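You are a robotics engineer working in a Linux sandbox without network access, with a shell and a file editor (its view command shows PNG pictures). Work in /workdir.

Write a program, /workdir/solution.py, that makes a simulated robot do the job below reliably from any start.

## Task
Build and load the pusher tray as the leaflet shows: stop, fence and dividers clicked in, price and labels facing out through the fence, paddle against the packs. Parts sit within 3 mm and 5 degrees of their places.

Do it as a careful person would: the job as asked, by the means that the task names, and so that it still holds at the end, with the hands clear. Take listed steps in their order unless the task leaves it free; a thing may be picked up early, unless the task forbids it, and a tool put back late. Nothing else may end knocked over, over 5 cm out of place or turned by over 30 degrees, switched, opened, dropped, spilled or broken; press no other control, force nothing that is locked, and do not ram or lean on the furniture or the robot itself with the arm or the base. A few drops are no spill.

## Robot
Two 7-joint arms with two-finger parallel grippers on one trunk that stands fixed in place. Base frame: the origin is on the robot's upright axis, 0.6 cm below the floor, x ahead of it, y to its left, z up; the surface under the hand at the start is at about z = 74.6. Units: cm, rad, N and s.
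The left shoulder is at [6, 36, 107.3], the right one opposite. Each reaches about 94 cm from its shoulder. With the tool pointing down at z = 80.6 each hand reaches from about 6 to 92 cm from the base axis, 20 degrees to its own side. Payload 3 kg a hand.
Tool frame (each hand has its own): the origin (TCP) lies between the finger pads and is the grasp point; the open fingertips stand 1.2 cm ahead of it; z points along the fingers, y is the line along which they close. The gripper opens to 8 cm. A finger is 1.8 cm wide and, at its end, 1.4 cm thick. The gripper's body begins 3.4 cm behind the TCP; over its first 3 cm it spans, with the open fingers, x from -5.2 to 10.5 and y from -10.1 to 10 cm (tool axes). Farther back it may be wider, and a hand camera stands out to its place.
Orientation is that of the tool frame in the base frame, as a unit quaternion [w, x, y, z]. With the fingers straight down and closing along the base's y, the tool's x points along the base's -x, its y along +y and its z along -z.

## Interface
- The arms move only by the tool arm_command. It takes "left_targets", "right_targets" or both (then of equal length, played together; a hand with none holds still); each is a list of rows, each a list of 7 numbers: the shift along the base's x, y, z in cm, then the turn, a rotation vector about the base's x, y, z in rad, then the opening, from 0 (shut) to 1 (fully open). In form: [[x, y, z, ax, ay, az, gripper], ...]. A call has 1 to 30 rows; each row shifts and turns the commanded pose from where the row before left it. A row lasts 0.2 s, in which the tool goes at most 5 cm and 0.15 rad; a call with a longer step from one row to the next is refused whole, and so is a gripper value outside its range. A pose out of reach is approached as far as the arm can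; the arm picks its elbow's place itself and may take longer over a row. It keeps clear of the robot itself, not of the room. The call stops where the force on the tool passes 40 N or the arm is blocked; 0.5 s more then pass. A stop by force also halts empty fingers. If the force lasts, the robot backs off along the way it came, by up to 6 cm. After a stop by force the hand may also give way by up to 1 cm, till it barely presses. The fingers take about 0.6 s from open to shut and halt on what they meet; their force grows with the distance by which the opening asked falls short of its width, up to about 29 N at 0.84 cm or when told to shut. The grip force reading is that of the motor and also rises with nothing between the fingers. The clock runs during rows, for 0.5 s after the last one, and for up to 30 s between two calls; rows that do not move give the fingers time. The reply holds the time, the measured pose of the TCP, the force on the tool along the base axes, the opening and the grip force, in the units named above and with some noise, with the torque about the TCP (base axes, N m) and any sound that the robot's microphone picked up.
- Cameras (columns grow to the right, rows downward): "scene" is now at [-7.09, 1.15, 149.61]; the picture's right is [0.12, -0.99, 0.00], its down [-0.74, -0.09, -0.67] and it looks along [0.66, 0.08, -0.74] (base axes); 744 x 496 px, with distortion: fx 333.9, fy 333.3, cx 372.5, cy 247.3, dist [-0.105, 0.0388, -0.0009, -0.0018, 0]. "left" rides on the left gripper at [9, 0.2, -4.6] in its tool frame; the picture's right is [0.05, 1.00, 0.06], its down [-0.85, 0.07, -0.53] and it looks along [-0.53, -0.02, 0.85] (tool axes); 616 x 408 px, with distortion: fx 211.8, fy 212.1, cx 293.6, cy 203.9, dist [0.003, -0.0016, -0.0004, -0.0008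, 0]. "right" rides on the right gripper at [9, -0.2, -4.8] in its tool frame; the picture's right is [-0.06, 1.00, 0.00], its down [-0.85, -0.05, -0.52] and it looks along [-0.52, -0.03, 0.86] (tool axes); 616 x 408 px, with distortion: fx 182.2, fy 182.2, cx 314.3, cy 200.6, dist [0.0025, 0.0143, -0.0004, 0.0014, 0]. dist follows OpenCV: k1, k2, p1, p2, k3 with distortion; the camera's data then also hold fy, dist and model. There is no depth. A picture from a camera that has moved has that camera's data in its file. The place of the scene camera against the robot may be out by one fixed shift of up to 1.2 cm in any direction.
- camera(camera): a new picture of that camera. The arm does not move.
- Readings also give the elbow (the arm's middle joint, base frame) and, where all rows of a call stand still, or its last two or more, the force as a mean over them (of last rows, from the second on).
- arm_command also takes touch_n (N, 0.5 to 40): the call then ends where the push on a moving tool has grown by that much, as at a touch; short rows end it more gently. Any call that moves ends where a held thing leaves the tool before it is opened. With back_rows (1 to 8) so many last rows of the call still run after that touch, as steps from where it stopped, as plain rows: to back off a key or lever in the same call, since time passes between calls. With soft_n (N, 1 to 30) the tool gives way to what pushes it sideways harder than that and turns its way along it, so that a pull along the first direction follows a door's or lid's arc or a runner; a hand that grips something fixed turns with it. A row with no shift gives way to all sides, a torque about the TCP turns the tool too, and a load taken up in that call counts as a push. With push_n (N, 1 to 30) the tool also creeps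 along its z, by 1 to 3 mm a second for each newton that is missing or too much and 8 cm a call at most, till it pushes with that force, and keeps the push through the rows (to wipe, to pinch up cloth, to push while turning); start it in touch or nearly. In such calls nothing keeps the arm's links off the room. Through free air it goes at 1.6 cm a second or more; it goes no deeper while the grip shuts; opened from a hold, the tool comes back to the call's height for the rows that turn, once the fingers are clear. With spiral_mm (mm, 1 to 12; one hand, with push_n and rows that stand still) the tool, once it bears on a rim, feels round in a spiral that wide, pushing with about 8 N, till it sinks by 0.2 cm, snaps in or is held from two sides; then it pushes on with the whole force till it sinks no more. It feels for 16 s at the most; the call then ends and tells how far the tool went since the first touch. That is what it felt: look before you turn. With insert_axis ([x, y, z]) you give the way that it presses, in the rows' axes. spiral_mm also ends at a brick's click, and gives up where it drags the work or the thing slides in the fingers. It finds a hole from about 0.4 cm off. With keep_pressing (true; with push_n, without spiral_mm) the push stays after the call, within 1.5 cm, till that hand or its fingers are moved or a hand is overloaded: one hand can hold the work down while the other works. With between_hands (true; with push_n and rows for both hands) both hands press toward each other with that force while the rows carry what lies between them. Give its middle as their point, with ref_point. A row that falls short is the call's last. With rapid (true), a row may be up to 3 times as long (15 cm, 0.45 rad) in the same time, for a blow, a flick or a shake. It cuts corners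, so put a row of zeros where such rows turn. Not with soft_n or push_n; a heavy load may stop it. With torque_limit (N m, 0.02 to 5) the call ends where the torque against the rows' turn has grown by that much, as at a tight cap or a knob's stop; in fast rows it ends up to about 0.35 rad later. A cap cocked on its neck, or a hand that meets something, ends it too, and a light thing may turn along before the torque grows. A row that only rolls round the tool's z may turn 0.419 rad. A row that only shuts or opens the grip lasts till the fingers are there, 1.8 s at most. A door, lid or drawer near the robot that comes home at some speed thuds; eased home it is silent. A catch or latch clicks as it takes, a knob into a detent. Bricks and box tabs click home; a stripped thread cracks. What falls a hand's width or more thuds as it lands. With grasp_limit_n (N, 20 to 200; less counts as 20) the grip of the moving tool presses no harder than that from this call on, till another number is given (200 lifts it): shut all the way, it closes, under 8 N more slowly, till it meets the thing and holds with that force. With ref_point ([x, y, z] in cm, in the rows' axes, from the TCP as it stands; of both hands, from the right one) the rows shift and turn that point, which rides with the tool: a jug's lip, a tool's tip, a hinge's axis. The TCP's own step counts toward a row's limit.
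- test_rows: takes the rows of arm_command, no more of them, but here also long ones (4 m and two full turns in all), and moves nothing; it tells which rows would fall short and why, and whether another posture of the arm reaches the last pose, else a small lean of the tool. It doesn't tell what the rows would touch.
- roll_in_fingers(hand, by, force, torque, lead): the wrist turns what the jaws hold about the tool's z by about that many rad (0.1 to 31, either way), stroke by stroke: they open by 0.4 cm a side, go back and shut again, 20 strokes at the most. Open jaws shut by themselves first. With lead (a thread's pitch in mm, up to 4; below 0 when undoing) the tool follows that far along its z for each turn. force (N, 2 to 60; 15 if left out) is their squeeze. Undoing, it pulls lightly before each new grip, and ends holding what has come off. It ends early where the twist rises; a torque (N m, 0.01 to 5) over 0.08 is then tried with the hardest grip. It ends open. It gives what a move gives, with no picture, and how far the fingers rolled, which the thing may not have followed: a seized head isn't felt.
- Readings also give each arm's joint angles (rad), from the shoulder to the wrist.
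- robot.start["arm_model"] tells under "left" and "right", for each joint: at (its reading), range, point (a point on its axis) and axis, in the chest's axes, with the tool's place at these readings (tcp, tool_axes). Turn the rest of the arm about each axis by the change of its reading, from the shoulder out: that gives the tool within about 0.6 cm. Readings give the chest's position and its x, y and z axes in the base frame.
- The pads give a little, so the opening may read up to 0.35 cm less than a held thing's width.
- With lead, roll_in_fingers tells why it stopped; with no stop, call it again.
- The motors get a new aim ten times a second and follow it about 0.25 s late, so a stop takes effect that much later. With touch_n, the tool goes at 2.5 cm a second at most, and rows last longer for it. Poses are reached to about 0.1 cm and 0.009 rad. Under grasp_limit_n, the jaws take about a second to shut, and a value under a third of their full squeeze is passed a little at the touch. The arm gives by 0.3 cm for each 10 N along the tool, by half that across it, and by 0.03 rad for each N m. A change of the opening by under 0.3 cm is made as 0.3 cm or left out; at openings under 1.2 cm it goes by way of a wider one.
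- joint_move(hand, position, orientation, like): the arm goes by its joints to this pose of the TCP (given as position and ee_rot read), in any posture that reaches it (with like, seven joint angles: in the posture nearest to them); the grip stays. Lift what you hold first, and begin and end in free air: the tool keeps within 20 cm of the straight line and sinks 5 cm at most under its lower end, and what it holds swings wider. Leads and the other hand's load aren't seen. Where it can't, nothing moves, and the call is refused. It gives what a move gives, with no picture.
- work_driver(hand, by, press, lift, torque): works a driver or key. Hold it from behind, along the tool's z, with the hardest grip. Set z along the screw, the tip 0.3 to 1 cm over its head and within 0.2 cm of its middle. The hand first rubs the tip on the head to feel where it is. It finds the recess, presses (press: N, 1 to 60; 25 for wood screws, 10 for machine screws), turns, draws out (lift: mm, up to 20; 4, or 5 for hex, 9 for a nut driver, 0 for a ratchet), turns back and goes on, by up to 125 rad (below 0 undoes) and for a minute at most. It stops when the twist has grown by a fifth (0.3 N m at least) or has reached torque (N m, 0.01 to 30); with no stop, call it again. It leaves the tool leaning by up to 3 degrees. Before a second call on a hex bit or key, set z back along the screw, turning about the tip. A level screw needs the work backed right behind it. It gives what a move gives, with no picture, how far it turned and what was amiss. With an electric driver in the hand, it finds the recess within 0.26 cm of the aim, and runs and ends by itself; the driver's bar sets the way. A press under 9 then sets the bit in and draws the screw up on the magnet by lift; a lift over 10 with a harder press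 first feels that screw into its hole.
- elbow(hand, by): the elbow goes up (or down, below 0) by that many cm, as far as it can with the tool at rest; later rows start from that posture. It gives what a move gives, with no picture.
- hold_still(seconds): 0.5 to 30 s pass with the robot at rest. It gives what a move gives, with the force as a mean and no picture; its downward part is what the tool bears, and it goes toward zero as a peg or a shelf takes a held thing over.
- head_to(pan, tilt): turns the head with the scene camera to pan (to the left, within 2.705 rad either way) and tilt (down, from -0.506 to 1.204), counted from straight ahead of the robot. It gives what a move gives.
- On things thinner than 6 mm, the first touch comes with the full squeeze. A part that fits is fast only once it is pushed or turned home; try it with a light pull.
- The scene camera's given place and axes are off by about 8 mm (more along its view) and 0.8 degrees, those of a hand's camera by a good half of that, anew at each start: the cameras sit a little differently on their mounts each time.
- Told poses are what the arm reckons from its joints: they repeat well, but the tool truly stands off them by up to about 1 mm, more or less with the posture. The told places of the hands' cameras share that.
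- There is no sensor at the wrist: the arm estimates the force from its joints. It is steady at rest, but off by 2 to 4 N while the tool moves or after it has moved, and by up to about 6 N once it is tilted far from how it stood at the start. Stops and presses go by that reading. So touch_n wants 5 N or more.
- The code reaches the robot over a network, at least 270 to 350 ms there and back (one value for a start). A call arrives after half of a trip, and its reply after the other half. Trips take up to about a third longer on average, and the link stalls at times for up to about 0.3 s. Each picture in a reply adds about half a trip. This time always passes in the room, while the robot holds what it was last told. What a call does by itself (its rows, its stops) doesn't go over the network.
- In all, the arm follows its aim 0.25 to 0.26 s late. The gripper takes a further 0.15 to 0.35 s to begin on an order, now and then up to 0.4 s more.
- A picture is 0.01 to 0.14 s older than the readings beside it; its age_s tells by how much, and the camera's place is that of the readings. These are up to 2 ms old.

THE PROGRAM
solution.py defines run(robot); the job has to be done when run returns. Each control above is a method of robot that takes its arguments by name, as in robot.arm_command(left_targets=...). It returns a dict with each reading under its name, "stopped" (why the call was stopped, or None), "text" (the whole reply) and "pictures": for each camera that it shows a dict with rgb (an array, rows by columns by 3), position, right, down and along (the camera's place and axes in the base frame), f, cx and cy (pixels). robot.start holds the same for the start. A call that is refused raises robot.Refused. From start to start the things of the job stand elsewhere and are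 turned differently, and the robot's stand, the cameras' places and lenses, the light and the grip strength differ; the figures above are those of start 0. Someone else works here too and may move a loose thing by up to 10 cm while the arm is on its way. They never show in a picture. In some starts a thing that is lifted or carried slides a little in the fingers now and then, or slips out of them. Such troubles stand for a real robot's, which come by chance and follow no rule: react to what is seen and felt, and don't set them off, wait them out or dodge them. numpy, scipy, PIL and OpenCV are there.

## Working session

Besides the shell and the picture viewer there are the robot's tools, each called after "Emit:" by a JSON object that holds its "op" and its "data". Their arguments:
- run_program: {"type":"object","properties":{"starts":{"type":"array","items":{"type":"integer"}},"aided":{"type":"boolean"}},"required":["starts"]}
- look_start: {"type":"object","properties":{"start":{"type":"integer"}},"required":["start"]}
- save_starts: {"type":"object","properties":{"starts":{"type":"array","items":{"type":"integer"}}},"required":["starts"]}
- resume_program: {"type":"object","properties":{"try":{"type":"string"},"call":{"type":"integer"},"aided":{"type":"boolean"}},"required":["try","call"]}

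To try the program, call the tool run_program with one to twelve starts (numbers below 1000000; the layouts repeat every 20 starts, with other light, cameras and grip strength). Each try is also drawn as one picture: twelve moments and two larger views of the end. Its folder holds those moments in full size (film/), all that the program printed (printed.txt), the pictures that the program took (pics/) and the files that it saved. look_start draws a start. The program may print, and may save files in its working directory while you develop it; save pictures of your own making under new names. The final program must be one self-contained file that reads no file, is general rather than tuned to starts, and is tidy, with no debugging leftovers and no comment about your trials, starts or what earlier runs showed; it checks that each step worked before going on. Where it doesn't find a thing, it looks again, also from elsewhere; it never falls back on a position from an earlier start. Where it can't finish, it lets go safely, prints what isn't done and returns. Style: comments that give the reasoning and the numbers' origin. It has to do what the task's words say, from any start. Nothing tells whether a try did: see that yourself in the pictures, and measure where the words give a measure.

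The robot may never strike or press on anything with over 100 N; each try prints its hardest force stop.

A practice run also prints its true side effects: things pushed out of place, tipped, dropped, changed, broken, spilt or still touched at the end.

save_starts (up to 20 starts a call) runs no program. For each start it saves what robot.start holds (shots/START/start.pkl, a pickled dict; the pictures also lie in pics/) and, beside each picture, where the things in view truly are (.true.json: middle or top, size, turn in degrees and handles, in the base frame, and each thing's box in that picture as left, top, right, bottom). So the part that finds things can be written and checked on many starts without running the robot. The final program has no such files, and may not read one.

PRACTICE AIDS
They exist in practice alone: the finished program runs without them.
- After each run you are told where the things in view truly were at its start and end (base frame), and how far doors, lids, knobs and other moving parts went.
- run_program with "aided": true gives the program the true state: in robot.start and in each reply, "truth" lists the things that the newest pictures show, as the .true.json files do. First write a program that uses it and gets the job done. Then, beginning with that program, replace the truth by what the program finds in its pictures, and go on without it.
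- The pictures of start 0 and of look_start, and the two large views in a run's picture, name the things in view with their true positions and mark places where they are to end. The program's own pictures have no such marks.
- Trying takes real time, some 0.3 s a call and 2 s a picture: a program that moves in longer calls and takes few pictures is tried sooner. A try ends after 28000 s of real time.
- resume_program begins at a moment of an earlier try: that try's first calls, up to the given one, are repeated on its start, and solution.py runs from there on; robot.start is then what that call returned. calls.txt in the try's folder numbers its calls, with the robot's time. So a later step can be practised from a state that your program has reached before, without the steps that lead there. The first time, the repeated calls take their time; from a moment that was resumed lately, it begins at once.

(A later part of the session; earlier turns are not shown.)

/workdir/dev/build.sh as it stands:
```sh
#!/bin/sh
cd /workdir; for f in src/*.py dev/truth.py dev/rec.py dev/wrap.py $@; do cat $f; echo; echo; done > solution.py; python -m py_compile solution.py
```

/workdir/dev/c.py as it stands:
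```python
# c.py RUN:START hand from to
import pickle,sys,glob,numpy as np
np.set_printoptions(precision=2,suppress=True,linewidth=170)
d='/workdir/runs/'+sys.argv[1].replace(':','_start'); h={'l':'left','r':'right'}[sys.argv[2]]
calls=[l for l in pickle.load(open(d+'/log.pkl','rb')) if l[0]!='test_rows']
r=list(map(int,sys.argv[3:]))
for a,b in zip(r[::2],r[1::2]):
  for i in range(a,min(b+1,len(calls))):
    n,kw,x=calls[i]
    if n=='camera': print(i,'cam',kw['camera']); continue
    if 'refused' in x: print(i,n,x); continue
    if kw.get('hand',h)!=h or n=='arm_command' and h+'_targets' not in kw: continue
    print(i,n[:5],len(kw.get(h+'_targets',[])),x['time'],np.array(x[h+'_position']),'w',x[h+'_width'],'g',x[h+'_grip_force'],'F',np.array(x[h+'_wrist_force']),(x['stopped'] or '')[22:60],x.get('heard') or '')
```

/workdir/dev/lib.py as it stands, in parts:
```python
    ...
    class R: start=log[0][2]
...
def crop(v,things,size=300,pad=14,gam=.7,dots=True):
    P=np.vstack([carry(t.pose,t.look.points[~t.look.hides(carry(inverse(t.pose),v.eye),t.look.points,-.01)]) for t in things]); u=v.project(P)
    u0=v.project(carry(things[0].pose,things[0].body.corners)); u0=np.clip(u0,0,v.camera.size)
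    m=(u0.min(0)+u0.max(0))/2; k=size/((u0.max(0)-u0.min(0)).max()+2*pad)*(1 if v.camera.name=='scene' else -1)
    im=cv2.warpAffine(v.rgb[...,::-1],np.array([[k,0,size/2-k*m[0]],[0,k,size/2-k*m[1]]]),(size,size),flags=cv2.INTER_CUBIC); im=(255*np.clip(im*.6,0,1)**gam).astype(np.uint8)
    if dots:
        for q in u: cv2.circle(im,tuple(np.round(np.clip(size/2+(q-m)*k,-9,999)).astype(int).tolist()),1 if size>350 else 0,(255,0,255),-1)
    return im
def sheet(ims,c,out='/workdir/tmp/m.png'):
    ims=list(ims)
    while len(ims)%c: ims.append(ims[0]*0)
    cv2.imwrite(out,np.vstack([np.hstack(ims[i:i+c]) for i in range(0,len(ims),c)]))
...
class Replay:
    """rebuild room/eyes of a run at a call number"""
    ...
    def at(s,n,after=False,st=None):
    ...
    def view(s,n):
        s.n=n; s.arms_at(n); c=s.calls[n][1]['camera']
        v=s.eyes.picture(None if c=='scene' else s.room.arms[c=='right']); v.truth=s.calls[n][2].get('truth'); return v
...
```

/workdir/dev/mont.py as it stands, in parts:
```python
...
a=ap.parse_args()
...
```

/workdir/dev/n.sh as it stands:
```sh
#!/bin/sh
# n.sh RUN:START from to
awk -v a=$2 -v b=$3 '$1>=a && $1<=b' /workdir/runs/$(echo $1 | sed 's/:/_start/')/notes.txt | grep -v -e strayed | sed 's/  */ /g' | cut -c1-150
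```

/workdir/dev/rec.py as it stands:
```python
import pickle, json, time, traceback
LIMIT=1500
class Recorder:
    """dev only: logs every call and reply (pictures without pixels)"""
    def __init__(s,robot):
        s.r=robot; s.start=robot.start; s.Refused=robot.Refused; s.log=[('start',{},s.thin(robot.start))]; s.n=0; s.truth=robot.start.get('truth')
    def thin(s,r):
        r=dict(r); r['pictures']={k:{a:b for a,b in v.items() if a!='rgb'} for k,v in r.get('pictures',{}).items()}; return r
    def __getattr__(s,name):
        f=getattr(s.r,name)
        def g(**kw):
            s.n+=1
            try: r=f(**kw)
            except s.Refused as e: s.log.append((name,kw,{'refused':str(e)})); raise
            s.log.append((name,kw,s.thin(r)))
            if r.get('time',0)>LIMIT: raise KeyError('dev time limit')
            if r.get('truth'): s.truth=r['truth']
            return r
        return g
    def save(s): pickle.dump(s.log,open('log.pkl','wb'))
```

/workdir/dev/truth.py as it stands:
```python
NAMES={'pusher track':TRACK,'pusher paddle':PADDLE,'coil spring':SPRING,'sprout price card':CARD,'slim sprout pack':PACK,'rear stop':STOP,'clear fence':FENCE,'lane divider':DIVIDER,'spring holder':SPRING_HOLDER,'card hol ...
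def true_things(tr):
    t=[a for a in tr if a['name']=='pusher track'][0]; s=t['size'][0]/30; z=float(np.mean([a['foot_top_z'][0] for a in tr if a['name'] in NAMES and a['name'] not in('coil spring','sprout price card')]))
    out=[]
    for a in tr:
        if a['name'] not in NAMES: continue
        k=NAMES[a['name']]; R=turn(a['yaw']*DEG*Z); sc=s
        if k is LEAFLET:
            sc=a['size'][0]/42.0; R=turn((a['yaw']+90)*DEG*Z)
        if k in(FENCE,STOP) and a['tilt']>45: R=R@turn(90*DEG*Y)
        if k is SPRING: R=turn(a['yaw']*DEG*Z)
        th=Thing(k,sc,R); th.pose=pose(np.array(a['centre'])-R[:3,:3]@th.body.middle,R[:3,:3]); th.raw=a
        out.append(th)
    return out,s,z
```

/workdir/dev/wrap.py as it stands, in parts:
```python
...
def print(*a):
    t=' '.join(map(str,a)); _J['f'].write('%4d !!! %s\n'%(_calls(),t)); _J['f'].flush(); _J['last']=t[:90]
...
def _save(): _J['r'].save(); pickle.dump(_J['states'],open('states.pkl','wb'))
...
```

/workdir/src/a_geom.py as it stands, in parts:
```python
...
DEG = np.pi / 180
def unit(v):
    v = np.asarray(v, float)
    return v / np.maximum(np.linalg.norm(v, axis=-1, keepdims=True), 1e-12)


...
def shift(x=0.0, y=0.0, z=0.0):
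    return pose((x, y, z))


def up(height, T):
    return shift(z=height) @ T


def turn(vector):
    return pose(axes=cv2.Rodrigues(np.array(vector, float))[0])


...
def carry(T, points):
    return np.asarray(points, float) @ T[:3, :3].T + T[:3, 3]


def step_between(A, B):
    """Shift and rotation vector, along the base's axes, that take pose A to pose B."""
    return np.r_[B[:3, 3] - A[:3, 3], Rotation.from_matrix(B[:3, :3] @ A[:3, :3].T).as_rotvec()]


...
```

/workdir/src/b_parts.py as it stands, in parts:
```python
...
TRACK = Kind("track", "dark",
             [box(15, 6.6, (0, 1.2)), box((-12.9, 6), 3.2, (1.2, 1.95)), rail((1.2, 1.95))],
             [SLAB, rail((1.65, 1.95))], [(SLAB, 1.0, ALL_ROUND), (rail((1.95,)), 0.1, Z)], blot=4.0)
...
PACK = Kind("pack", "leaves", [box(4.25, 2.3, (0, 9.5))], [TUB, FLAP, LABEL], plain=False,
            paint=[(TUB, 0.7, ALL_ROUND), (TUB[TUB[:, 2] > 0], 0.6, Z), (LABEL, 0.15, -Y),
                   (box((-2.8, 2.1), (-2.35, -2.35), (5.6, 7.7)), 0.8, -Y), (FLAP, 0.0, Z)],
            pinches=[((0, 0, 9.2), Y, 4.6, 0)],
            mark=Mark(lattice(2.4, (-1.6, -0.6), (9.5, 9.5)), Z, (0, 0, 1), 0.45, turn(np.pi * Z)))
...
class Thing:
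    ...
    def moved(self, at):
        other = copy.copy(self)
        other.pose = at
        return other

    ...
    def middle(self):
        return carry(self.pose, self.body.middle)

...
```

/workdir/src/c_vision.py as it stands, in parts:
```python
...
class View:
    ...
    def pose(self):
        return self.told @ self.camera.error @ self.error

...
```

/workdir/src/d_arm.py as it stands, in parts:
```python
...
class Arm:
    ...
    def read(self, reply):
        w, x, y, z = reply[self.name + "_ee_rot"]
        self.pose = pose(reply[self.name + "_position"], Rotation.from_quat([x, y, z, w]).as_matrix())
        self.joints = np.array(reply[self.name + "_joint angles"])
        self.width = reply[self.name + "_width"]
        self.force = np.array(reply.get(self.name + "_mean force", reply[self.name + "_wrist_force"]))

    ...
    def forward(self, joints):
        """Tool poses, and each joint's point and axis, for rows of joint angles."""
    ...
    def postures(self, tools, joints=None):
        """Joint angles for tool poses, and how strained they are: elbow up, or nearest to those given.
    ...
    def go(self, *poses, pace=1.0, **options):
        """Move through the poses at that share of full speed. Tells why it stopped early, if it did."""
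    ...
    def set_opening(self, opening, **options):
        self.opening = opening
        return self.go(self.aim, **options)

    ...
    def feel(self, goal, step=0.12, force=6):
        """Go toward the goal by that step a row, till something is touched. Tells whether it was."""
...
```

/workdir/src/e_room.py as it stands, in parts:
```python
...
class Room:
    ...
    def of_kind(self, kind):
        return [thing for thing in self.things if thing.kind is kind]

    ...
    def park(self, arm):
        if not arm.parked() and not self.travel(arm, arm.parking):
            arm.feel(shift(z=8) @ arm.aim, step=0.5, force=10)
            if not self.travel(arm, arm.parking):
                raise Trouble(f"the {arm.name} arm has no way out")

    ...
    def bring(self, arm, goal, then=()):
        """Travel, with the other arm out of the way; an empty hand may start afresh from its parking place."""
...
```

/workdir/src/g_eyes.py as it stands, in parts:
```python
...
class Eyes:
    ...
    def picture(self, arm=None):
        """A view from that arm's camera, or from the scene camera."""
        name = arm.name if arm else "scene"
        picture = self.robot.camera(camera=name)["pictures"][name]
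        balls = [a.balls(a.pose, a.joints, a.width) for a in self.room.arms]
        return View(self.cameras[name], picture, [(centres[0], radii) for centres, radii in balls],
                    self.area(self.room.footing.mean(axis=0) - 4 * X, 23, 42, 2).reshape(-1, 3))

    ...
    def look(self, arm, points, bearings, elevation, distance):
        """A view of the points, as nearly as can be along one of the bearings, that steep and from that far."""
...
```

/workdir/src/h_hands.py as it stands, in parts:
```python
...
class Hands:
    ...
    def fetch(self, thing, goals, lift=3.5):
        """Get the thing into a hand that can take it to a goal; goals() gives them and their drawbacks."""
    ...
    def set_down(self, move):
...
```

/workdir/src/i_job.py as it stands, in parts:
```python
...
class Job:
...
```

```bash
cd /workdir && sh dev/n.sh 012:3 250 290; python dev/c.py 012:3 l 262 284; echo; sh dev/n.sh 012:7 55 112;  sh dev/n.sh 012:7 410 455; python dev/c.py 012:7 r 418 426
```

```text
 253 485 press stop 1.00 0.02 -0.09 0.17
 257 489 pressed stop 1.00 -5.80 0.30 14.40 -0.01 -0.09 0.04
 259 493 STEP fit_card 86.10
 263 498 confirm card holder sup 0.82 moved 0.06 0.1 err(-0.03 0.06 0.05|0 t0) 0.88 0.00
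 263 498 confirm price card sup 0.76 moved 0.13 1.9 err(0.05 0.01 0.11|2 t3) 0.38 0.00
 263 498 card price card 0.00
 263 498 plan card holder 3.02 1.00 1.00 0.00
 265 504 confirm card holder sup 0.89 moved 0.07 0.1 err(0.02 0.03 0.04|0 t0) 0.93 0.00
 267 509 confirm card holder sup 0.87 moved 0.09 0.0 err(0.01 -0.06 0.02|0 t0) 0.93 0.00
 270 516 grip card holder 0.00 4.22 4.27 0.02 -0.08 0.02
 280 536 load card holder sup 0.81 moved 0.09 0.4 err(0.00 0.07 0.03|0 t0) 0.81 0.00
 280 !!! Trouble: the card holder has slid too far in the fingers
 284 547 confirm card holder sup 0.78 moved 0.12 1.0 err(0.08 -0.06 0.02|10 t11) 0.88 0.00
 284 547 confirm price card sup 0.33 moved 0.01 0.2 err(0.49 0.18 0.03|180 t12) 0.17 0.00
 284 !!! Trouble: the price card is not to be read
 290 555 confirm card holder sup 0.39 moved 0.16 0.3 err(0.13 0.11 0.06|16 t17) 0.45 0.00
 290 555 search card holder sup 0.17 mer 0.42 err(2.61 -15.77 -17.64|61 t17) 
 290 555 search price card 
262 arm_c 1 497.9 [76.5  41.04 86.97] w 7.97 g 0.1 F [ 1.  -1.7  0.2]  
263 cam left
264 joint 0 504.2 [81.09 44.34 87.57] w 7.97 g 0.1 F [-0.5 -0.8 -1.9]  
265 cam left
266 arm_c 18 509.4 [81.1  44.3  78.58] w 7.97 g 0.0 F [-0.6 -2.4  0.9]  
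267 cam left
268 arm_c 1 511.5 [81.09 44.31 78.58] w 6.67 g 0.0 F [-0.6 -2.4  0.8]  
269 arm_c 9 514.1 [81.16 44.16 76.49] w 6.67 g 0.0 F [ 0.1 -1.3  0. ]  
270 arm_c 1 516.2 [81.17 44.16 76.5 ] w 4.22 g 37.1 F [-0.4 -0.3  0.3]  
271 arm_c 4 517.8 [81.21 44.15 79.99] w 4.22 g 36.9 F [-0.1 -0.3 -3.2]  
272 arm_c 6 519.9 [81.2  44.19 92.05] w 4.22 g 36.6 F [-2.3 -0.1 -1.6]  
273 joint 0 523.3 [73.38 28.67 92.99] w 4.22 g 37.2 F [ 1.2 -1.8 -1. ]  
274 joint 0 526.7 [54.36 16.81 92.06] w 4.22 g 37.1 F [-2.  -0.5 -1.8]  
275 arm_c 6 528.7 [54.37 16.75 79.  ] w 4.22 g 37.1 F [-0.2 -0.9 -0.6]  
279 cam right
280 cam left
283 joint 0 546.9 [55.97 21.17 89.32] w 4.22 g 36.8 F [-0.9 -1.2 -1.9]  
284 cam left

 56 136 grip paddle 0.00 0.41 0.41 0.06 0.01 0.06
 62 148 load paddle sup 0.72 moved 0.08 0.6 err(-0.02 -0.01 -0.19|1 t1) 0.72 0.80
 71 162 lower paddle 0.00 0.05 0.07 -0.07
 76 172 load paddle sup 0.77 moved 0.07 0.4 err(0.06 0.03 -0.12|1 t1) 0.77 0.77
 76 172 slide paddle 0.00 0.06 0.04 0.13
 79 178 load paddle sup 0.77 moved 0.05 0.2 err(0.02 0.02 -0.18|1 t1) 0.77 0.61
 79 178 slide paddle 0.00 0.13 0.04 -0.11
 81 180 load paddle sup 0.76 moved 0.04 0.1 err(-0.07 0.05 -0.15|1 t1) 0.76 0.60
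 81 180 slide paddle 0.00 0.10 0.07 0.09
 85 185 confirm track sup 0.83 moved 0.75 0.2 err(0.03 0.02 -0.05|0 t0) 0.90 0.00
 85 185 confirm paddle sup 0.36 moved 0.41 0.0 err(0.01 0.44 -0.12|0 t0) 0.60 0.00
 85 185 check paddle 0.00 0.00 0.00
 92 196 confirm track sup 0.90 moved 0.04 0.1 err(-0.00 0.04 -0.05|0 t0) 0.93 0.00
 92 196 confirm paddle sup 0.79 moved 0.79 0.1 err(-0.03 0.08 -0.13|0 t0) 0.88 0.00
 92 196 check paddle 1.00 0.79 0.00
 92 !!! Trouble: the paddle is not in its seat
 92 196 plan paddle 0.18 1.00 1.00 0.00
 97 208 confirm track sup 0.80 moved 0.04 0.1 err(-0.03 0.07 -0.05|0 t0) 0.88 0.00
 97 208 confirm paddle sup 0.70 moved 0.06 0.0 err(-0.05 0.05 -0.13|0 t0) 0.83 0.00
 100 217 grip paddle 0.00 0.34 0.41 0.04 0.02 0.09
 103 219 load paddle sup 0.67 moved 0.12 0.2 err(-0.11 -0.04 -0.19|0 t0) 0.67 0.76
 103 219 slide paddle 0.00 -0.01 -0.02 0.02
 105 222 load paddle sup 0.66 moved 0.03 0.2 err(-0.10 -0.01 -0.21|0 t0) 0.66 0.77
 105 222 slide paddle 0.00 0.00 -0.04 -0.03
 109 228 confirm track sup 0.84 moved 0.03 0.0 err(-0.04 0.07 -0.05|0 t0) 0.90 0.00
 109 228 confirm paddle sup 0.74 moved 0.06 0.1 err(-0.04 0.05 -0.12|0 t0) 0.85 0.00
 109 228 check paddle 1.00 0.06 0.00
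 109 228 STEP fit_spring 69.23
 109 228 plan spring 1.69 1.00 1.00 0.00
 112 234 confirm spring holder sup 0.89 moved 0.06 0.1 err(0.01 0.01 -0.18|0 t0) 0.94 0.00
 112 234 confirm spring sup 0.73 moved 0.03 0.0 err(-0.00 0.03 -0.16|0 t90) 0.37 0.00
 412 784 confirm track sup 0.83 moved 0.01 0.0 err(-0.04 0.04 -0.07|0 t0) 0.86 0.00
 412 784 confirm pack sup 0.68 moved 0.03 0.3 err(-0.06 -0.02 -0.05|0 t0) 0.63 0.40
 412 784 check pack 1.00 0.03 0.00
 412 784 STEP load_outer_pack 91.28
 412 784 plan pack 0.31 -1.00 1.00 0.00
 416 793 confirm pack sup 0.62 moved 0.12 0.7 err(-0.15 -0.00 -0.05|0 t0) 0.66 1.00
 419 802 grip pack 0.00 4.73 4.74 0.02 -0.02 -0.03
 423 !!! Trouble: stopped (right hand): the held thing left the tool; the commanded pose is now the measured one
 433 829 search pack sup 0.45 mer 0.63 err(1.62 1.17 0.54|44 t93) 
 433 829 plan pack 0.37 -1.00 1.00 0.00
 439 856 confirm pack sup 0.45 moved 0.34 1.8 err(1.33 1.32 0.55|43 t93) 0.59 1.00
 443 869 grip pack 0.00 0.00 4.74 0.05 0.10 0.58
 443 !!! Trouble: the fingers missed the pack
 454 889 search pack sup 0.65 mer 0.63 err(-0.00 0.09 -0.11|179 t93) 
 454 !!! Trouble: there is no way to move the pack
 455 !!! Trouble: there is no way to move the pack
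418 arm_c 17 800.0 [48.86 21.99 82.46] w 7.1 g 0.0 F [-0.4  0.2  1.1]  
419 arm_c 1 802.2 [48.88 21.98 82.5 ] w 4.73 g 19.2 F [-0.3  0.3  1.3]  
420 arm_c 4 803.8 [48.9  22.   85.98] w 4.73 g 19.0 F [-0.8 -0.5 -0.5]  
421 arm_c 6 805.9 [48.8  22.01 98.93] w 4.73 g 19.3 F [-1.2 -0.4 -3.1]  
422 joint 0 808.8 [ 50.89  12.72 100.05] w 3.71 g 0.1 F [ 0.4 -0.7  0.5] the held thing left the tool; the comm thud
423 hold_ 0 811.1 [ 50.86  12.91 100.01] w 0.06 g 0.1 F [ 0.3 -0.1  1.2]  
424 arm_c 1 812.7 [ 50.86  12.91 100.01] w 1.55 g 0.1 F [0.3 0.  1.1]  
425 joint 0 815.1 [ 60.4  -32.07 107.78] w 1.55 g 0.1 F [-1.3  0.1  0. ]  
426 joint 0 818.0 [ 38.01 -62.   109.99] w 1.55 g 0.0 F [-1.8 -0.3  0.7]  
```

```bash
cd /workdir && cat dev/mont.py; ls runs/012_start0/film | head -20; python - <<'E'
import cv2,numpy as np
ims=[cv2.imread(f'/workdir/runs/012_start{s}/film.png') for s in (0,7)]
print(ims[0].shape)
E
```

```text
import sys,cv2,numpy as np,glob,argparse
ap=argparse.ArgumentParser(); ap.add_argument('f',nargs='+'); ap.add_argument('-c',type=int,default=3); ap.add_argument('-s',type=float,default=1); ap.add_argument('-r',action='store_true'); ap.add_argument('--crop',default=None); ap.add_argument('-o',default='/workdir/tmp/m.png'); ap.add_argument('-g',type=float,default=1)
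a=ap.parse_args()
ims=[]
for f in a.f:
    im=cv2.imread(f)
    if a.crop:
        x0,y0,x1,y1=map(int,a.crop.split(',')); im=im[y0:y1,x0:x1]
    if a.r: im=im[::-1,::-1].copy()
    if a.g!=1: im=(255*(im/255.)**a.g).astype(np.uint8)
    im=cv2.resize(im,None,fx=a.s,fy=a.s,interpolation=cv2.INTER_CUBIC if a.s>=1 else cv2.INTER_AREA)
    p=f.split('/'); cv2.putText(im,(p[1] if len(p)>2 else '')+' '+p[-1][:-4],(3,14),0,0.45,(255,255,0),1)
    ims.append(im)
H=max(i.shape[0] for i in ims); W=max(i.shape[1] for i in ims)
ims=[np.pad(i,((0,H-i.shape[0]),(0,W-i.shape[1]),(0,0))) for i in ims]
while len(ims)%a.c: ims.append(np.zeros_like(ims[0]))
cv2.imwrite(a.o,np.vstack([np.hstack(ims[i:i+a.c]) for i in range(0,len(ims),a.c)]))
00_0s.png
01_35s.png
02_72s.png
03_165s.png
04_230s.png
05_320s.png
06_462s.png
07_645s.png
08_874s.png
09_1079s.png
10_1274s.png
11_1501s.png
(1000, 1280, 3)
```

View /workdir/runs/012_start7/film.png

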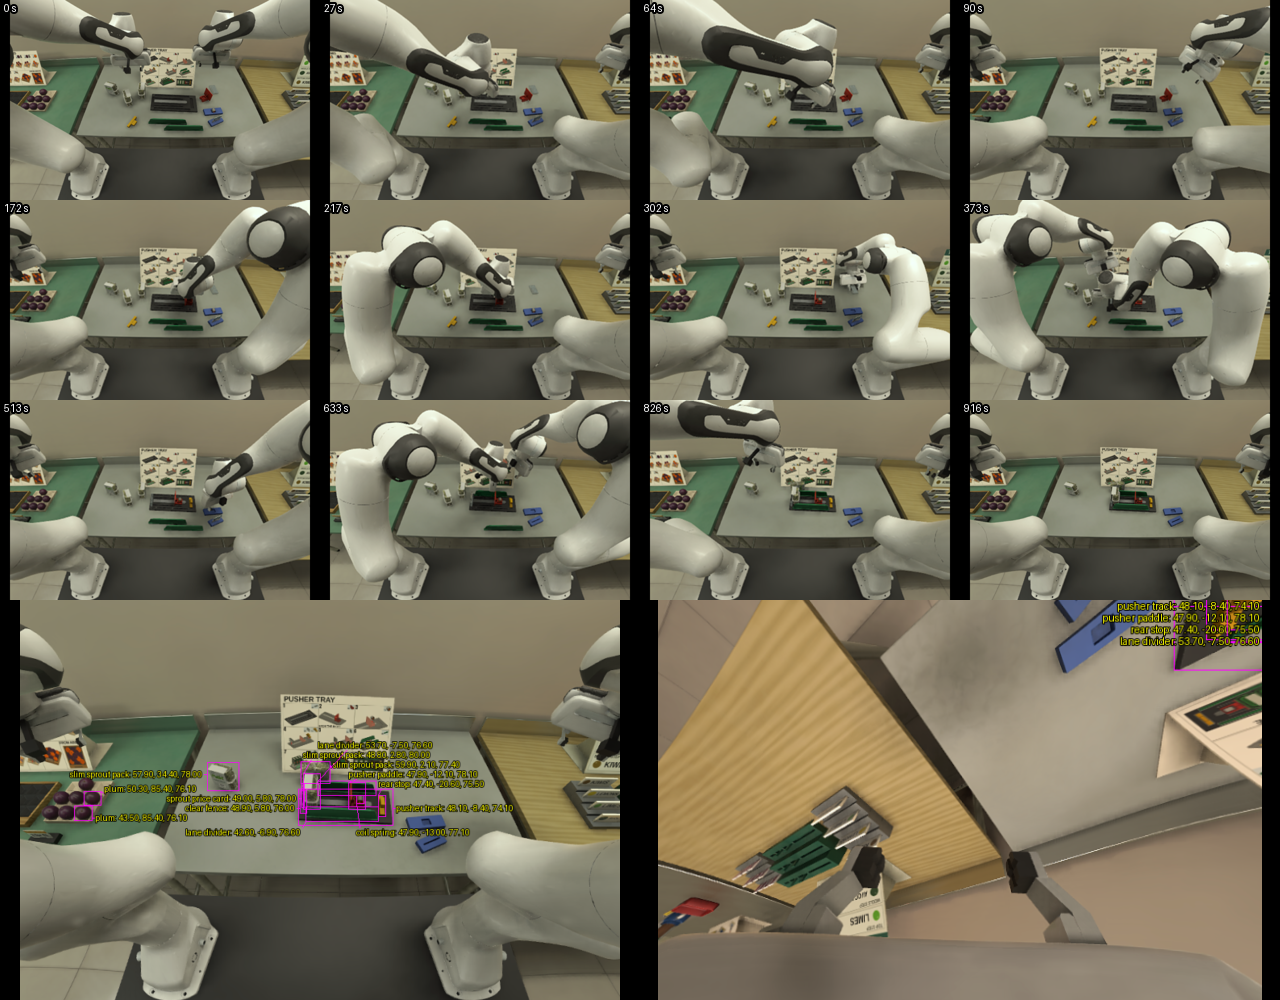

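```bash
cd /workdir && export OMP_NUM_THREADS=1; python dev/c.py 012:7 r 78 86; cat > tmp/a.py <<'E'
exec(open('/workdir/dev/lib.py').read())
r=Replay('012:7')
for n in range(72,93):
    t=r.calls[n][2].get('truth')
    if t and r.calls[n][0]=='camera': print(n,[(a['name'][7:],a['centre'],a['yaw']) for a in t if 'pusher' in a['name']])
r=Replay('012:9'); R=r.at(149); a=R.arms[0]
print(r.calls[148][1]); print(r.calls[149][2]['text'][:900])
q=np.array(r.calls[148][1]['like']); print(a.low,a.high); print(a.forward(q[None])[0][0],a.forward(q[None])[1][0]); print(a.forward(a.joints[None])[1][0])
print([l[2]['text'] for l in r.log if l[0]=='test_rows' and 'every row' not in l[2].get('text','')][:2])
E
python tmp/a.py; python dev/mont.py -c 3 -r -s 0.85 $(ls runs/012_start0/pics/*.png | python -c "
import sys,os
fs=sorted((l.strip() for l in sys.stdin),key=lambda f:int(os.path.basename(f).split('_')[0]))
print(' '.join(fs[-3:]))")
```

```text
78 arm_c 7 178.2 [ 47.94 -10.65  81.18] w 0.41 g 36.9 F [-0.9 -2.2  4.8]  
79 cam right
80 arm_c 4 180.4 [ 47.99 -10.33  81.19] w 0.41 g 37.5 F [-1.6 -2.8  5.6]  
81 cam right
82 arm_c 1 182.4 [ 48.   -10.31  81.05] w 2.01 g 0.0 F [-0.7 -0.3  1.3]  
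83 arm_c 3 183.8 [ 48.04 -10.29  83.08] w 2.01 g 0.1 F [-0.9 -0.1  0.9]  
84 arm_c 2 185.1 [ 48.   -10.32  86.98] w 2.01 g 0.1 F [-1.6 -0.6  0. ]  
85 cam right
86 arm_c 1 187.4 [ 47.98 -10.29  87.01] w 8.0 g 0.1 F [-1.7 -0.7  0. ]  
76 [('track', [48.0, -9.2, 74.1], -93.0), ('paddle', [47.4, -18.8, 78.1], -93.0)]
79 [('track', [48.1, -8.4, 74.1], -93.0), ('paddle', [47.8, -13.1, 78.1], -93.0)]
81 [('track', [48.1, -8.4, 74.1], -93.0), ('paddle', [47.9, -12.8, 78.1], -93.0)]
85 [('track', [48.1, -8.4, 74.1], -93.0), ('paddle', [47.9, -12.8, 78.1], -93.0)]
88 [('track', [48.1, -8.4, 74.1], -93.0), ('paddle', [47.9, -12.8, 78.1], -93.0)]
90 [('track', [48.1, -8.4, 74.1], -93.0), ('paddle', [47.9, -12.8, 78.1], -93.0)]
92 [('track', [48.1, -8.4, 74.1], -93.0), ('paddle', [47.9, -12.8, 78.1], -93.0)]
{'hand': 'left', 'position': [31.36364220204699, -13.505368931323485, 88.17418873535226], 'orientation': [-0.28678821817552314, 0.7094064799162224, 0.40957602214449584, 0.49673176489215415], 'like': [1.3878713919913688, 0.8491699565150739, -0.03189209260547712, 1.458479138209636, -0.6977933217725409, 1.8543403188136316, -0.5539026071781552]}
time: 311.1
left_position: [33.13, -12.39, 88.75]
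left_ee_rot: [-0.292, 0.704, 0.431, 0.482]
left_wrist_force: [-3.5, 0.4, 0.9]
left_ft_torque: [-0.24, -0.09, -0.21]
left_width: 7.96
left_grip_force: 0.0
left_joint angles: [1.602, 0.86, -0.368, 1.496, -0.499, 1.749, -0.663]
left_elbow: [8.09, 7.01, 122.09]
left hand out of reach, approached as far as the arm can: row 16 (row 16: the arm would meet the robot's body; short by 2.2 cm and 0.052 rad)
right_position: [38.02, -61.94, 109.93]
right_ee_rot: [0.0, 0.295, 0.956, 0.001]
right_wrist_force: [0.6, 1.7, -1.4]
right_ft_torque: [-0.24, 0.22, -0.01]
right_width: 6.18
right_grip_force: 0.0
right_joint angles: [-0.654, -0.435, -0.024, 2.442, -0.01, 1.136, -0.073]
right_elbow: [1.29, -32.6, 139.41]
left joints allow a turn about the tool's z of: [0.175, -3.316]
chest position: [-0.02, -0.01, 107.29]
chest axes: [[1.0, 0.0, 0.0], [0.0, 1.0, 0.
[-2.86 -1.73 -2.86  0.1  -2.86 -0.58 -3.65] [2.86 1.73 2.86 3.04 2.86 3.12 2.08]
[[  0.17   0.87   0.47  31.36]
 [  0.3   -0.5    0.81 -13.51]
 [  0.94  -0.    -0.34  88.17]
 [  0.     0.     0.     1.  ]] [[  5.98  36.   107.29]
 [  5.98  36.   107.29]
 [ 10.3   12.68 128.17]
 [ 11.56   7.37 121.97]
 [ 18.92 -25.81 102.29]
 [ 18.92 -25.81 102.29]
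 [ 26.66 -21.64  91.6 ]]
[[  5.98  36.   107.29]
 [  5.98  36.   107.29]
 [  5.24  12.07 127.91]
 [  8.06   6.95 122.08]
 [ 20.64 -24.79 102.67]
 [ 20.64 -24.79 102.67]
 [ 28.87 -20.64  92.34]]
[]
```

```bash
cd /workdir && export OMP_NUM_THREADS=1; cat > dev/near.py <<'E'
# near.py RUN:START name from to [size] : plain crops round the true place of a thing in each picture
exec(open('/workdir/dev/lib.py').read())
a=sys.argv[1:]; ims=[]
while a:
    r=Replay(a.pop(0)); name=a.pop(0); lo,hi=int(a.pop(0)),int(a.pop(0)); R=r.at(hi,True)
    st=[x for x in r.states if x[1]>=lo and x[3] is not None and name in R.things[x[3]].kind.name]; me=R.things[st[0][3]]
    for n in range(lo,hi+1):
        if r.calls[n][0]!='camera': continue
        v=r.view(n); c=[x for x in v.truth or [] if NAMES.get(x['name']) is me.kind]
        if c: x=min(c,key=lambda x:np.linalg.norm(me.middle-x['centre'])); at=np.array(x['centre']); print(n,x['centre'],x['size'],x['yaw'],x['tilt'],x['foot_top_z'],round(R.table,2))
        elif v.truth: continue
        else: at=me.middle
        im=crop(v,[me.moved(pose(at-me.middle)@me.pose)],int(os.environ.get('S',300)),int(os.environ.get('PAD',20)),dots=False); cv2.putText(im,'%s %d'%(r.d.split('start')[-1],n),(3,14),0,.5,(255,255,0),1); ims.append(im)
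sheet(ims,min(int(os.environ.get('C',4)),len(ims)))
E
S=380 python dev/near.py 012:7 pack 424 454 012:0 fence 153 178 | awk '!s[$2$3$4]++'
```

```text
429 [59.8, 2.2, 77.4] [8.8, 4.7, 9.8] 100.0 93 [72.8, 82.0] 73.04
450 [59.9, 2.1, 77.4] [8.8, 4.7, 9.8] 97.0 93 [72.8, 82.0] 73.04
160 [58.6, 13.1, 77.6] [1.2, 7.9, 4.3] -82.0 4 [75.2, 80.1] 74.6
```

View /workdir/tmp/m.png

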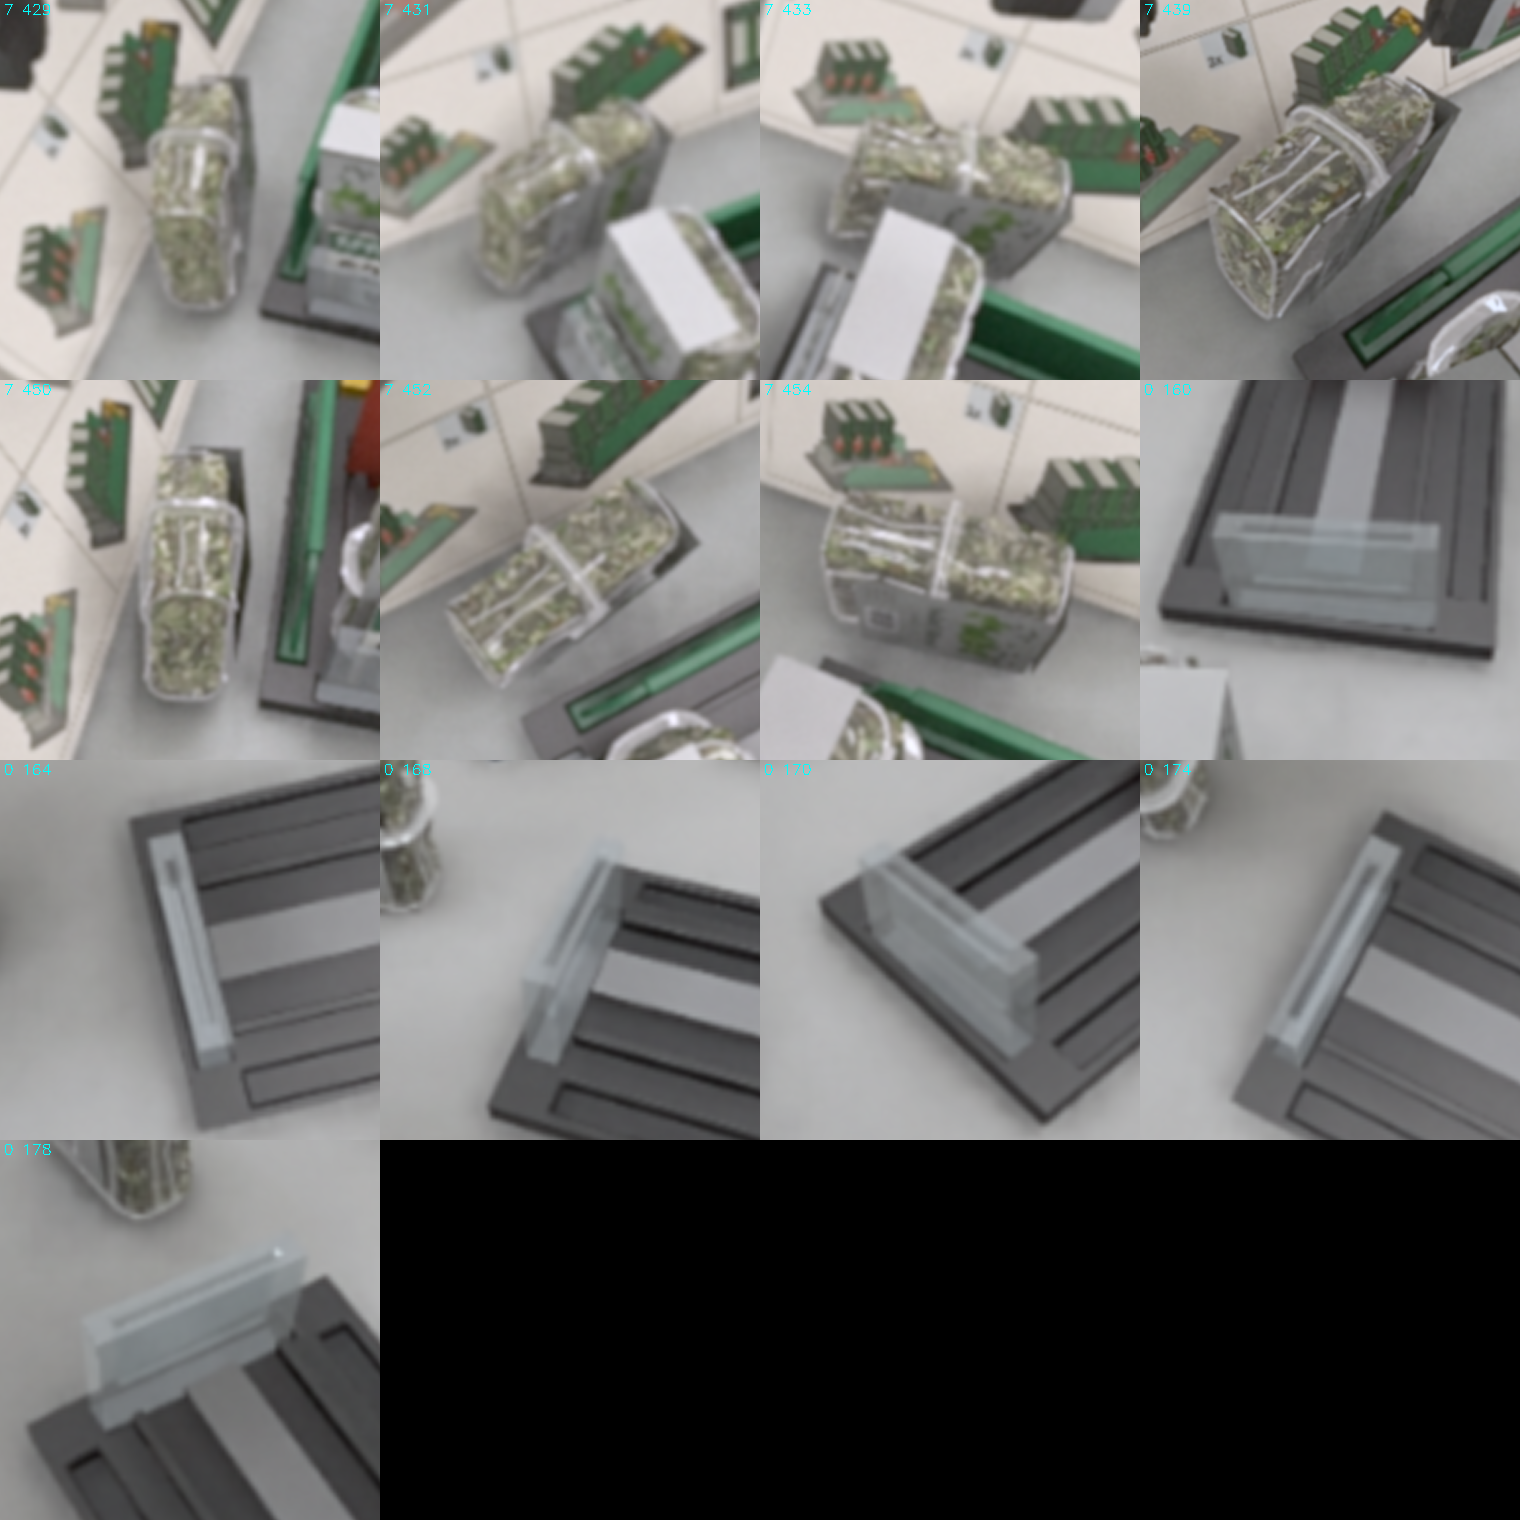

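```bash
cd /workdir && cat > dev/exp1.py <<'E'
def run(robot):
    _J.update(r=Recorder(robot),f=open('notes.txt','w'),states=[]); robot=_J['r']; print=_print
    job=Job(robot); room=job.room; L,Rr=room.arms; H=job.hands
    for arm in room.arms:
        arm.go(pose((min(arm.aim[0, 3], 52), arm.aim[1, 3], 112), arm.aim[:3, :3])); room.park(arm)
    job.eyes.picture(); things,s,z=true_things(robot.truth); room.things=things; room.table=z; room.unseen=0
    def raw(th):
        job.eyes.picture(L); x=min((a for a in robot.truth if NAMES.get(a['name']) is th.kind),key=lambda a:np.linalg.norm(th.middle-a['centre'])); print(x['centre'],x['yaw'],x['tilt'],x['foot_top_z']); return x
    def best(tools): return tools[int(np.argmin(L.postures(tools)[1]))]
    def at(p,y,lean=0): return best([pose(p,np.c_[np.cross(k*y,-Z),k*y,-Z])@turn(k*lean*DEG*Y) for k in(1,-1)])
    def probe(T,tag):
        L.opening=8; L.go(up(L.aim[2,3]-T[2,3],T)); t=L.feel(T,step=.3); L.set_opening(0,grasp_limit_n=20); print(tag,'touch' if t else '','%.2f'%(L.width/s),end='; '); L.set_opening(8)
    print('scale',s,'table',z)
    packs=sorted(room.of_kind(PACK),key=lambda p:np.linalg.norm(p.middle-(50,30,78)))
    p=packs[0]; P=lambda *v:carry(p.pose,np.array(v)*s)
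    room.bring(L,up(6,at(P(0,0,9.5),p.pose[:3,1])))
    for x,h in((0,10.2),(0,9.2),(0,6.6),(3.5,6.6),(-3.5,6.6),(4.4,6.6)): probe(at(P(x,0,h),p.pose[:3,1]),'Y x%.1f z%.1f'%(x,h))
    L.go(up(8,L.aim)); room.bring(L,up(6,at(P(0,0,9.5),p.pose[:3,0])))
    for h in(10.2,9.2,8): probe(at(P(0,0,h),p.pose[:3,0]),'X z%.1f'%h)
    L.go(up(8,L.aim)); raw(p)
    for p,k in zip(packs,(1,-1)):
        # push it over
        L.opening=0; T=at(P(0,-4.5*k,9.3),p.pose[:3,0]); room.bring(L,up(6,T)); L.go(T,pace=.3); L.go(pose(p.pose[:3,1]*7*k)@T,pace=.1); L.opening=8; L.go(up(6,L.aim)); x=raw(p)
        R=p.pose@turn(-k*90*DEG*X); p.pose=pose(x['centre']-R[:3,:3]@p.body.middle,R[:3,:3])
        for b in (0,90): job.eyes.look(L,p.middle,[b*DEG],55,18)
        L.opening=8; room.bring(L,up(8,at(P(0,0,0),p.pose[:3,0])))
        for h in(0,1,2): probe(at(P(0,0,h),p.pose[:3,0]),'flat X z%.1f'%h); L.go(up(5,L.aim),pace=.3)
        probe(at(P(0,0,.7),p.pose[:3,0]),'lift'); L.set_opening(0); L.go(up(6,L.aim),pace=.2); print('held',L.width); raw(p); L.feel(up(-6,L.aim),.3); L.set_opening(8); L.go(up(12,L.aim),pace=.4)
    _save()
E
sh dev/build.sh dev/exp1.py
```

```text
(no output)
```

Emit:
{"op": "run_program", "data": {"starts": [8,4], "aided": true}}

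```text
start 8: the program ran to its end; ended at 247 s after 120 calls; force stops 0; side effects: none; picture: runs/013_start8/film.png
truly, at the start (base frame, cm): pusher track middle [51.4, 3.5, 74.0], turned -93.0 degrees; pusher paddle middle [60.3, -15.4, 76.4], turned -35.0 degrees; coil spring middle [50.5, -25.3, 74.9], turned 88.0 degrees; sprout price card middle [39.4, -25.3, 75.9], turned -120.0 degrees; slim sprout pack middle [74.4, 28.4, 77.5], turned 124.0 degrees; slim sprout pack middle [53.6, 25.0, 77.5], turned 88.0 degrees; slim sprout pack middle [60.0, 40.9, 77.5], turned 44.0 degrees; rear stop middle [38.9, 28.1, 73.8], turned 40.0 degrees; clear fence middle [58.1, -42.2, 73.6], turned 41.0 degrees; lane divider middle [34.5, 5.6, 75.6], turned -101.0 degrees; lane divider middle [39.8, 1.1, 75.6], turned -83.0 degrees; spring holder middle [50.5, -25.3, 73.8], turned -92.0 degrees; card holder middle [39.2, -25.2, 73.8], turned -120.0 degrees; leaflet middle [82.3, -3.4, 86.7], turned -98.0 degrees
truly, at the end (base frame, cm): pusher track middle [51.4, 3.5, 74.0], turned -93.0 degrees; pusher paddle middle [60.3, -15.4, 76.4], turned -35.0 degrees; coil spring middle [50.5, -25.3, 74.9], turned 88.0 degrees; sprout price card middle [39.4, -25.3, 75.9], turned -120.0 degrees; slim sprout pack middle [74.7, 28.1, 77.5], turned 126.0 degrees; slim sprout pack middle [44.6, 25.2, 75.8], turned 90.0 degrees; slim sprout pack middle [67.7, 33.3, 75.2], turned 47.0 degrees; rear stop middle [38.6, 28.1, 73.8], turned 30.0 degrees; clear fence middle [58.1, -42.2, 73.6], turned 41.0 degrees; lane divider middle [34.5, 5.6, 75.6], turned -101.0 degrees; lane divider middle [39.8, 1.1, 75.6], turned -83.0 degrees; leaflet middle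 [82.3, -3.4, 86.7], turned -98.0 degrees
scale 0.9366666666666668 table 73.01111111111112
Y x0.0 z10.2  4.56; Y x0.0 z9.2  4.56; Y x0.0 z6.6  4.59; Y x3.5 z6.6  4.59; Y x-3.5 z6.6  4.59; Y x4.4 z6.6  4.56; X z10.2  7.85; X z9.2  7.96; X z8.0  8.07; [53.6, 25.0, 77.5] 88.0 0 [73.0, 81.9]
[44.6, 25.2, 75.8] 89.0 75 [72.6, 79.0]
flat X z0.0  7.80; flat X z1.0  8.18; flat X z2.0  8.44; lift  8.04; held 7.53
[44.6, 25.2, 81.8] 90.0 76 [78.6, 85.0]
[67.5, 33.3, 75.2] 48.0 90 [73.0, 77.4]
flat X z0.0  7.73; flat X z1.0  8.07; flat X z2.0  8.41; lift  7.96; held 7.46
[67.6, 33.3, 81.2] 47.0 90 [79.1, 83.4]

start 4: the program ran to its end; ended at 290 s after 121 calls; force stops 0; side effects: none; picture: runs/013_start4/film.png
truly, at the start (base frame, cm): pusher track middle [57.0, -1.7, 75.8], turned -113.0 degrees; pusher paddle middle [69.8, 35.4, 78.6], turned 55.0 degrees; coil spring middle [48.3, -28.0, 76.9], turned 88.0 degrees; sprout price card middle [37.5, -23.7, 78.1], turned -110.0 degrees; slim sprout pack middle [74.9, 21.2, 79.8], turned 179.0 degrees; slim sprout pack middle [55.4, 23.2, 79.8], turned -138.0 degrees; slim sprout pack middle [62.1, -24.8, 79.8], turned -67.0 degrees; rear stop middle [48.2, -40.6, 75.6], turned -165.0 degrees; clear fence middle [41.3, 28.2, 75.4], turned 120.0 degrees; lane divider middle [36.8, 3.3, 77.6], turned -94.0 degrees; lane divider middle [43.7, 4.1, 77.6], turned -96.0 degrees; spring holder middle [48.3, -28.0, 75.6], turned -92.0 degrees; card holder middle [37.4, -23.7, 75.6], turned -110.0 degrees; leaflet middle [81.3, -9.0, 88.6], turned -92.0 degrees
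truly, at the end (base frame, cm): pusher track middle [56.6, -3.6, 75.8], turned -114.0 degrees; pusher paddle middle [69.8, 35.4, 78.6], turned 55.0 degrees; coil spring middle [48.3, -28.0, 76.9], turned 88.0 degrees; sprout price card middle [37.5, -23.7, 78.1], turned -110.0 degrees; slim sprout pack middle [76.7, 27.2, 79.8], turned 180.0 degrees; slim sprout pack middle [66.6, 14.9, 77.2], turned -104.0 degrees; slim sprout pack middle [62.1, -24.8, 79.8], turned -67.0 degrees; rear stop middle [48.2, -40.6, 75.6], turned -165.0 degrees; clear fence middle [41.3, 28.2, 75.4], turned 120.0 degrees; lane divider middle [36.8, 3.3, 77.6], turned -94.0 degrees; lane divider middle [43.7, 4.1, 77.6], turned -96.0 degrees; leaflet middle [81.3, -9.0, 88.6], turned -92.0 degrees
scale 1.0733333333333335 table 74.7
Y x0.0 z10.2  4.57; Y x0.0 z9.2  4.60; Y x0.0 z6.6  4.60; Y x3.5 z6.6  4.60; Y x-3.5 z6.6  4.60; Y x4.4 z6.6  4.60; X z10.2 touch 0.00; X z9.2 touch 0.00; X z8.0 touch 0.10; [55.4, 23.1, 79.8] -139.0 0 [74.7, 85.0]
[63.9, 18.4, 77.2] -115.0 90 [74.7, 79.7]
flat X z0.0  0.00; flat X z1.0  0.00; flat X z2.0  0.00; lift  0.00; held 0.0
[66.6, 14.9, 77.2] -104.0 90 [74.7, 79.7]
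[76.5, 26.7, 79.8] 177.0 0 [74.7, 85.0]
flat X z0.0  0.00; flat X z1.0  0.00; flat X z2.0 touch 0.00; lift  0.00; held 0.0
[76.7, 27.2, 79.8] 180.0 0 [74.7, 85.0]
```

```bash
cd /workdir
cat > dev/exp1.py <<'E'
def run(robot):
    _J.update(r=Recorder(robot),f=open('notes.txt','w'),states=[]); robot=_J['r']; print=_print
    job=Job(robot); room=job.room; L,Rr=room.arms; H=job.hands
    for arm in room.arms:
        arm.go(pose((min(arm.aim[0, 3], 52), arm.aim[1, 3], 112), arm.aim[:3, :3])); room.park(arm)
    job.eyes.picture(); things,s,z=true_things(robot.truth); room.things=things; room.table=z; room.unseen=0
    def raw(th,tag=''):
        job.eyes.picture(L); x=min((a for a in robot.truth if NAMES.get(a['name']) is th.kind),key=lambda a:np.linalg.norm(th.middle-a['centre'])); print(tag,x['centre'],x['yaw'],x['tilt'],L.force); return x
    def best(tools): return tools[int(np.argmin(L.postures(tools)[1]))]
    def at(p,y,lean=0): return best([pose(p,np.c_[np.cross(k*y,-Z),k*y,-Z])@turn(k*lean*DEG*Y) for k in(1,-1)])
    p=min(room.of_kind(PACK),key=lambda p:np.linalg.norm(p.middle-(50,38,78))); P=lambda *v:carry(p.pose,np.array(v)*s)
    try:
        goal=shift(room.of_kind(TRACK)[0].middle[0]-17,47,z)@turn(-90*DEG*Z)
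        H.set_down(H.fetch(p,lambda:([goal],0)))
        k=1
        L.opening=0; T=at(P(0,-4.5*k,9.3),p.pose[:3,0]); room.bring(L,up(6,T)); L.go(T,pace=.3); L.go(pose(p.pose[:3,1]*6*k)@T,pace=.1); L.go(up(6,L.aim)); x=raw(p,'fell')
        R=turn(x['yaw']*DEG*Z)@turn(-k*90*DEG*X); p.pose=pose(x['centre']-R[:3,:3]@p.body.middle,R[:3,:3])
        edge=P(0,2.3,0); tip=P(0,-2.3,1.6); zz=unit(edge-tip); ax=p.pose[:3,0]
        y=ax if np.cross(ax,zz)@p.pose[:3,2]>0 else -ax
        T=pose(tip,np.c_[np.cross(y,zz),y,zz])@shift(-.6,0,-1.2)
        room.bring(L,up(3,T)); L.feel(up(-1,T),.2); print('touch',step_between(T,L.pose)[:3],L.force)
        arc=[pose(edge)@turn(a*DEG*ax)@pose(-edge)@L.aim for a in range(3,85,3)]
        for i in range(0,28,7):
            st=L.go(*arc[i:i+7],push_n=7); print(st,step_between(arc[i+6],L.pose)[:3].round(2),end=' '); raw(p,(i+7)*3)
        L.aim=L.pose; L.go(L.aim@shift(z=-3),pace=.2); L.go(up(12,L.aim),pace=.4); raw(p,'end')
    except Trouble as e: print(e)
    _save()
E
sh dev/build.sh dev/exp1.py
```

```text
(no output)
```

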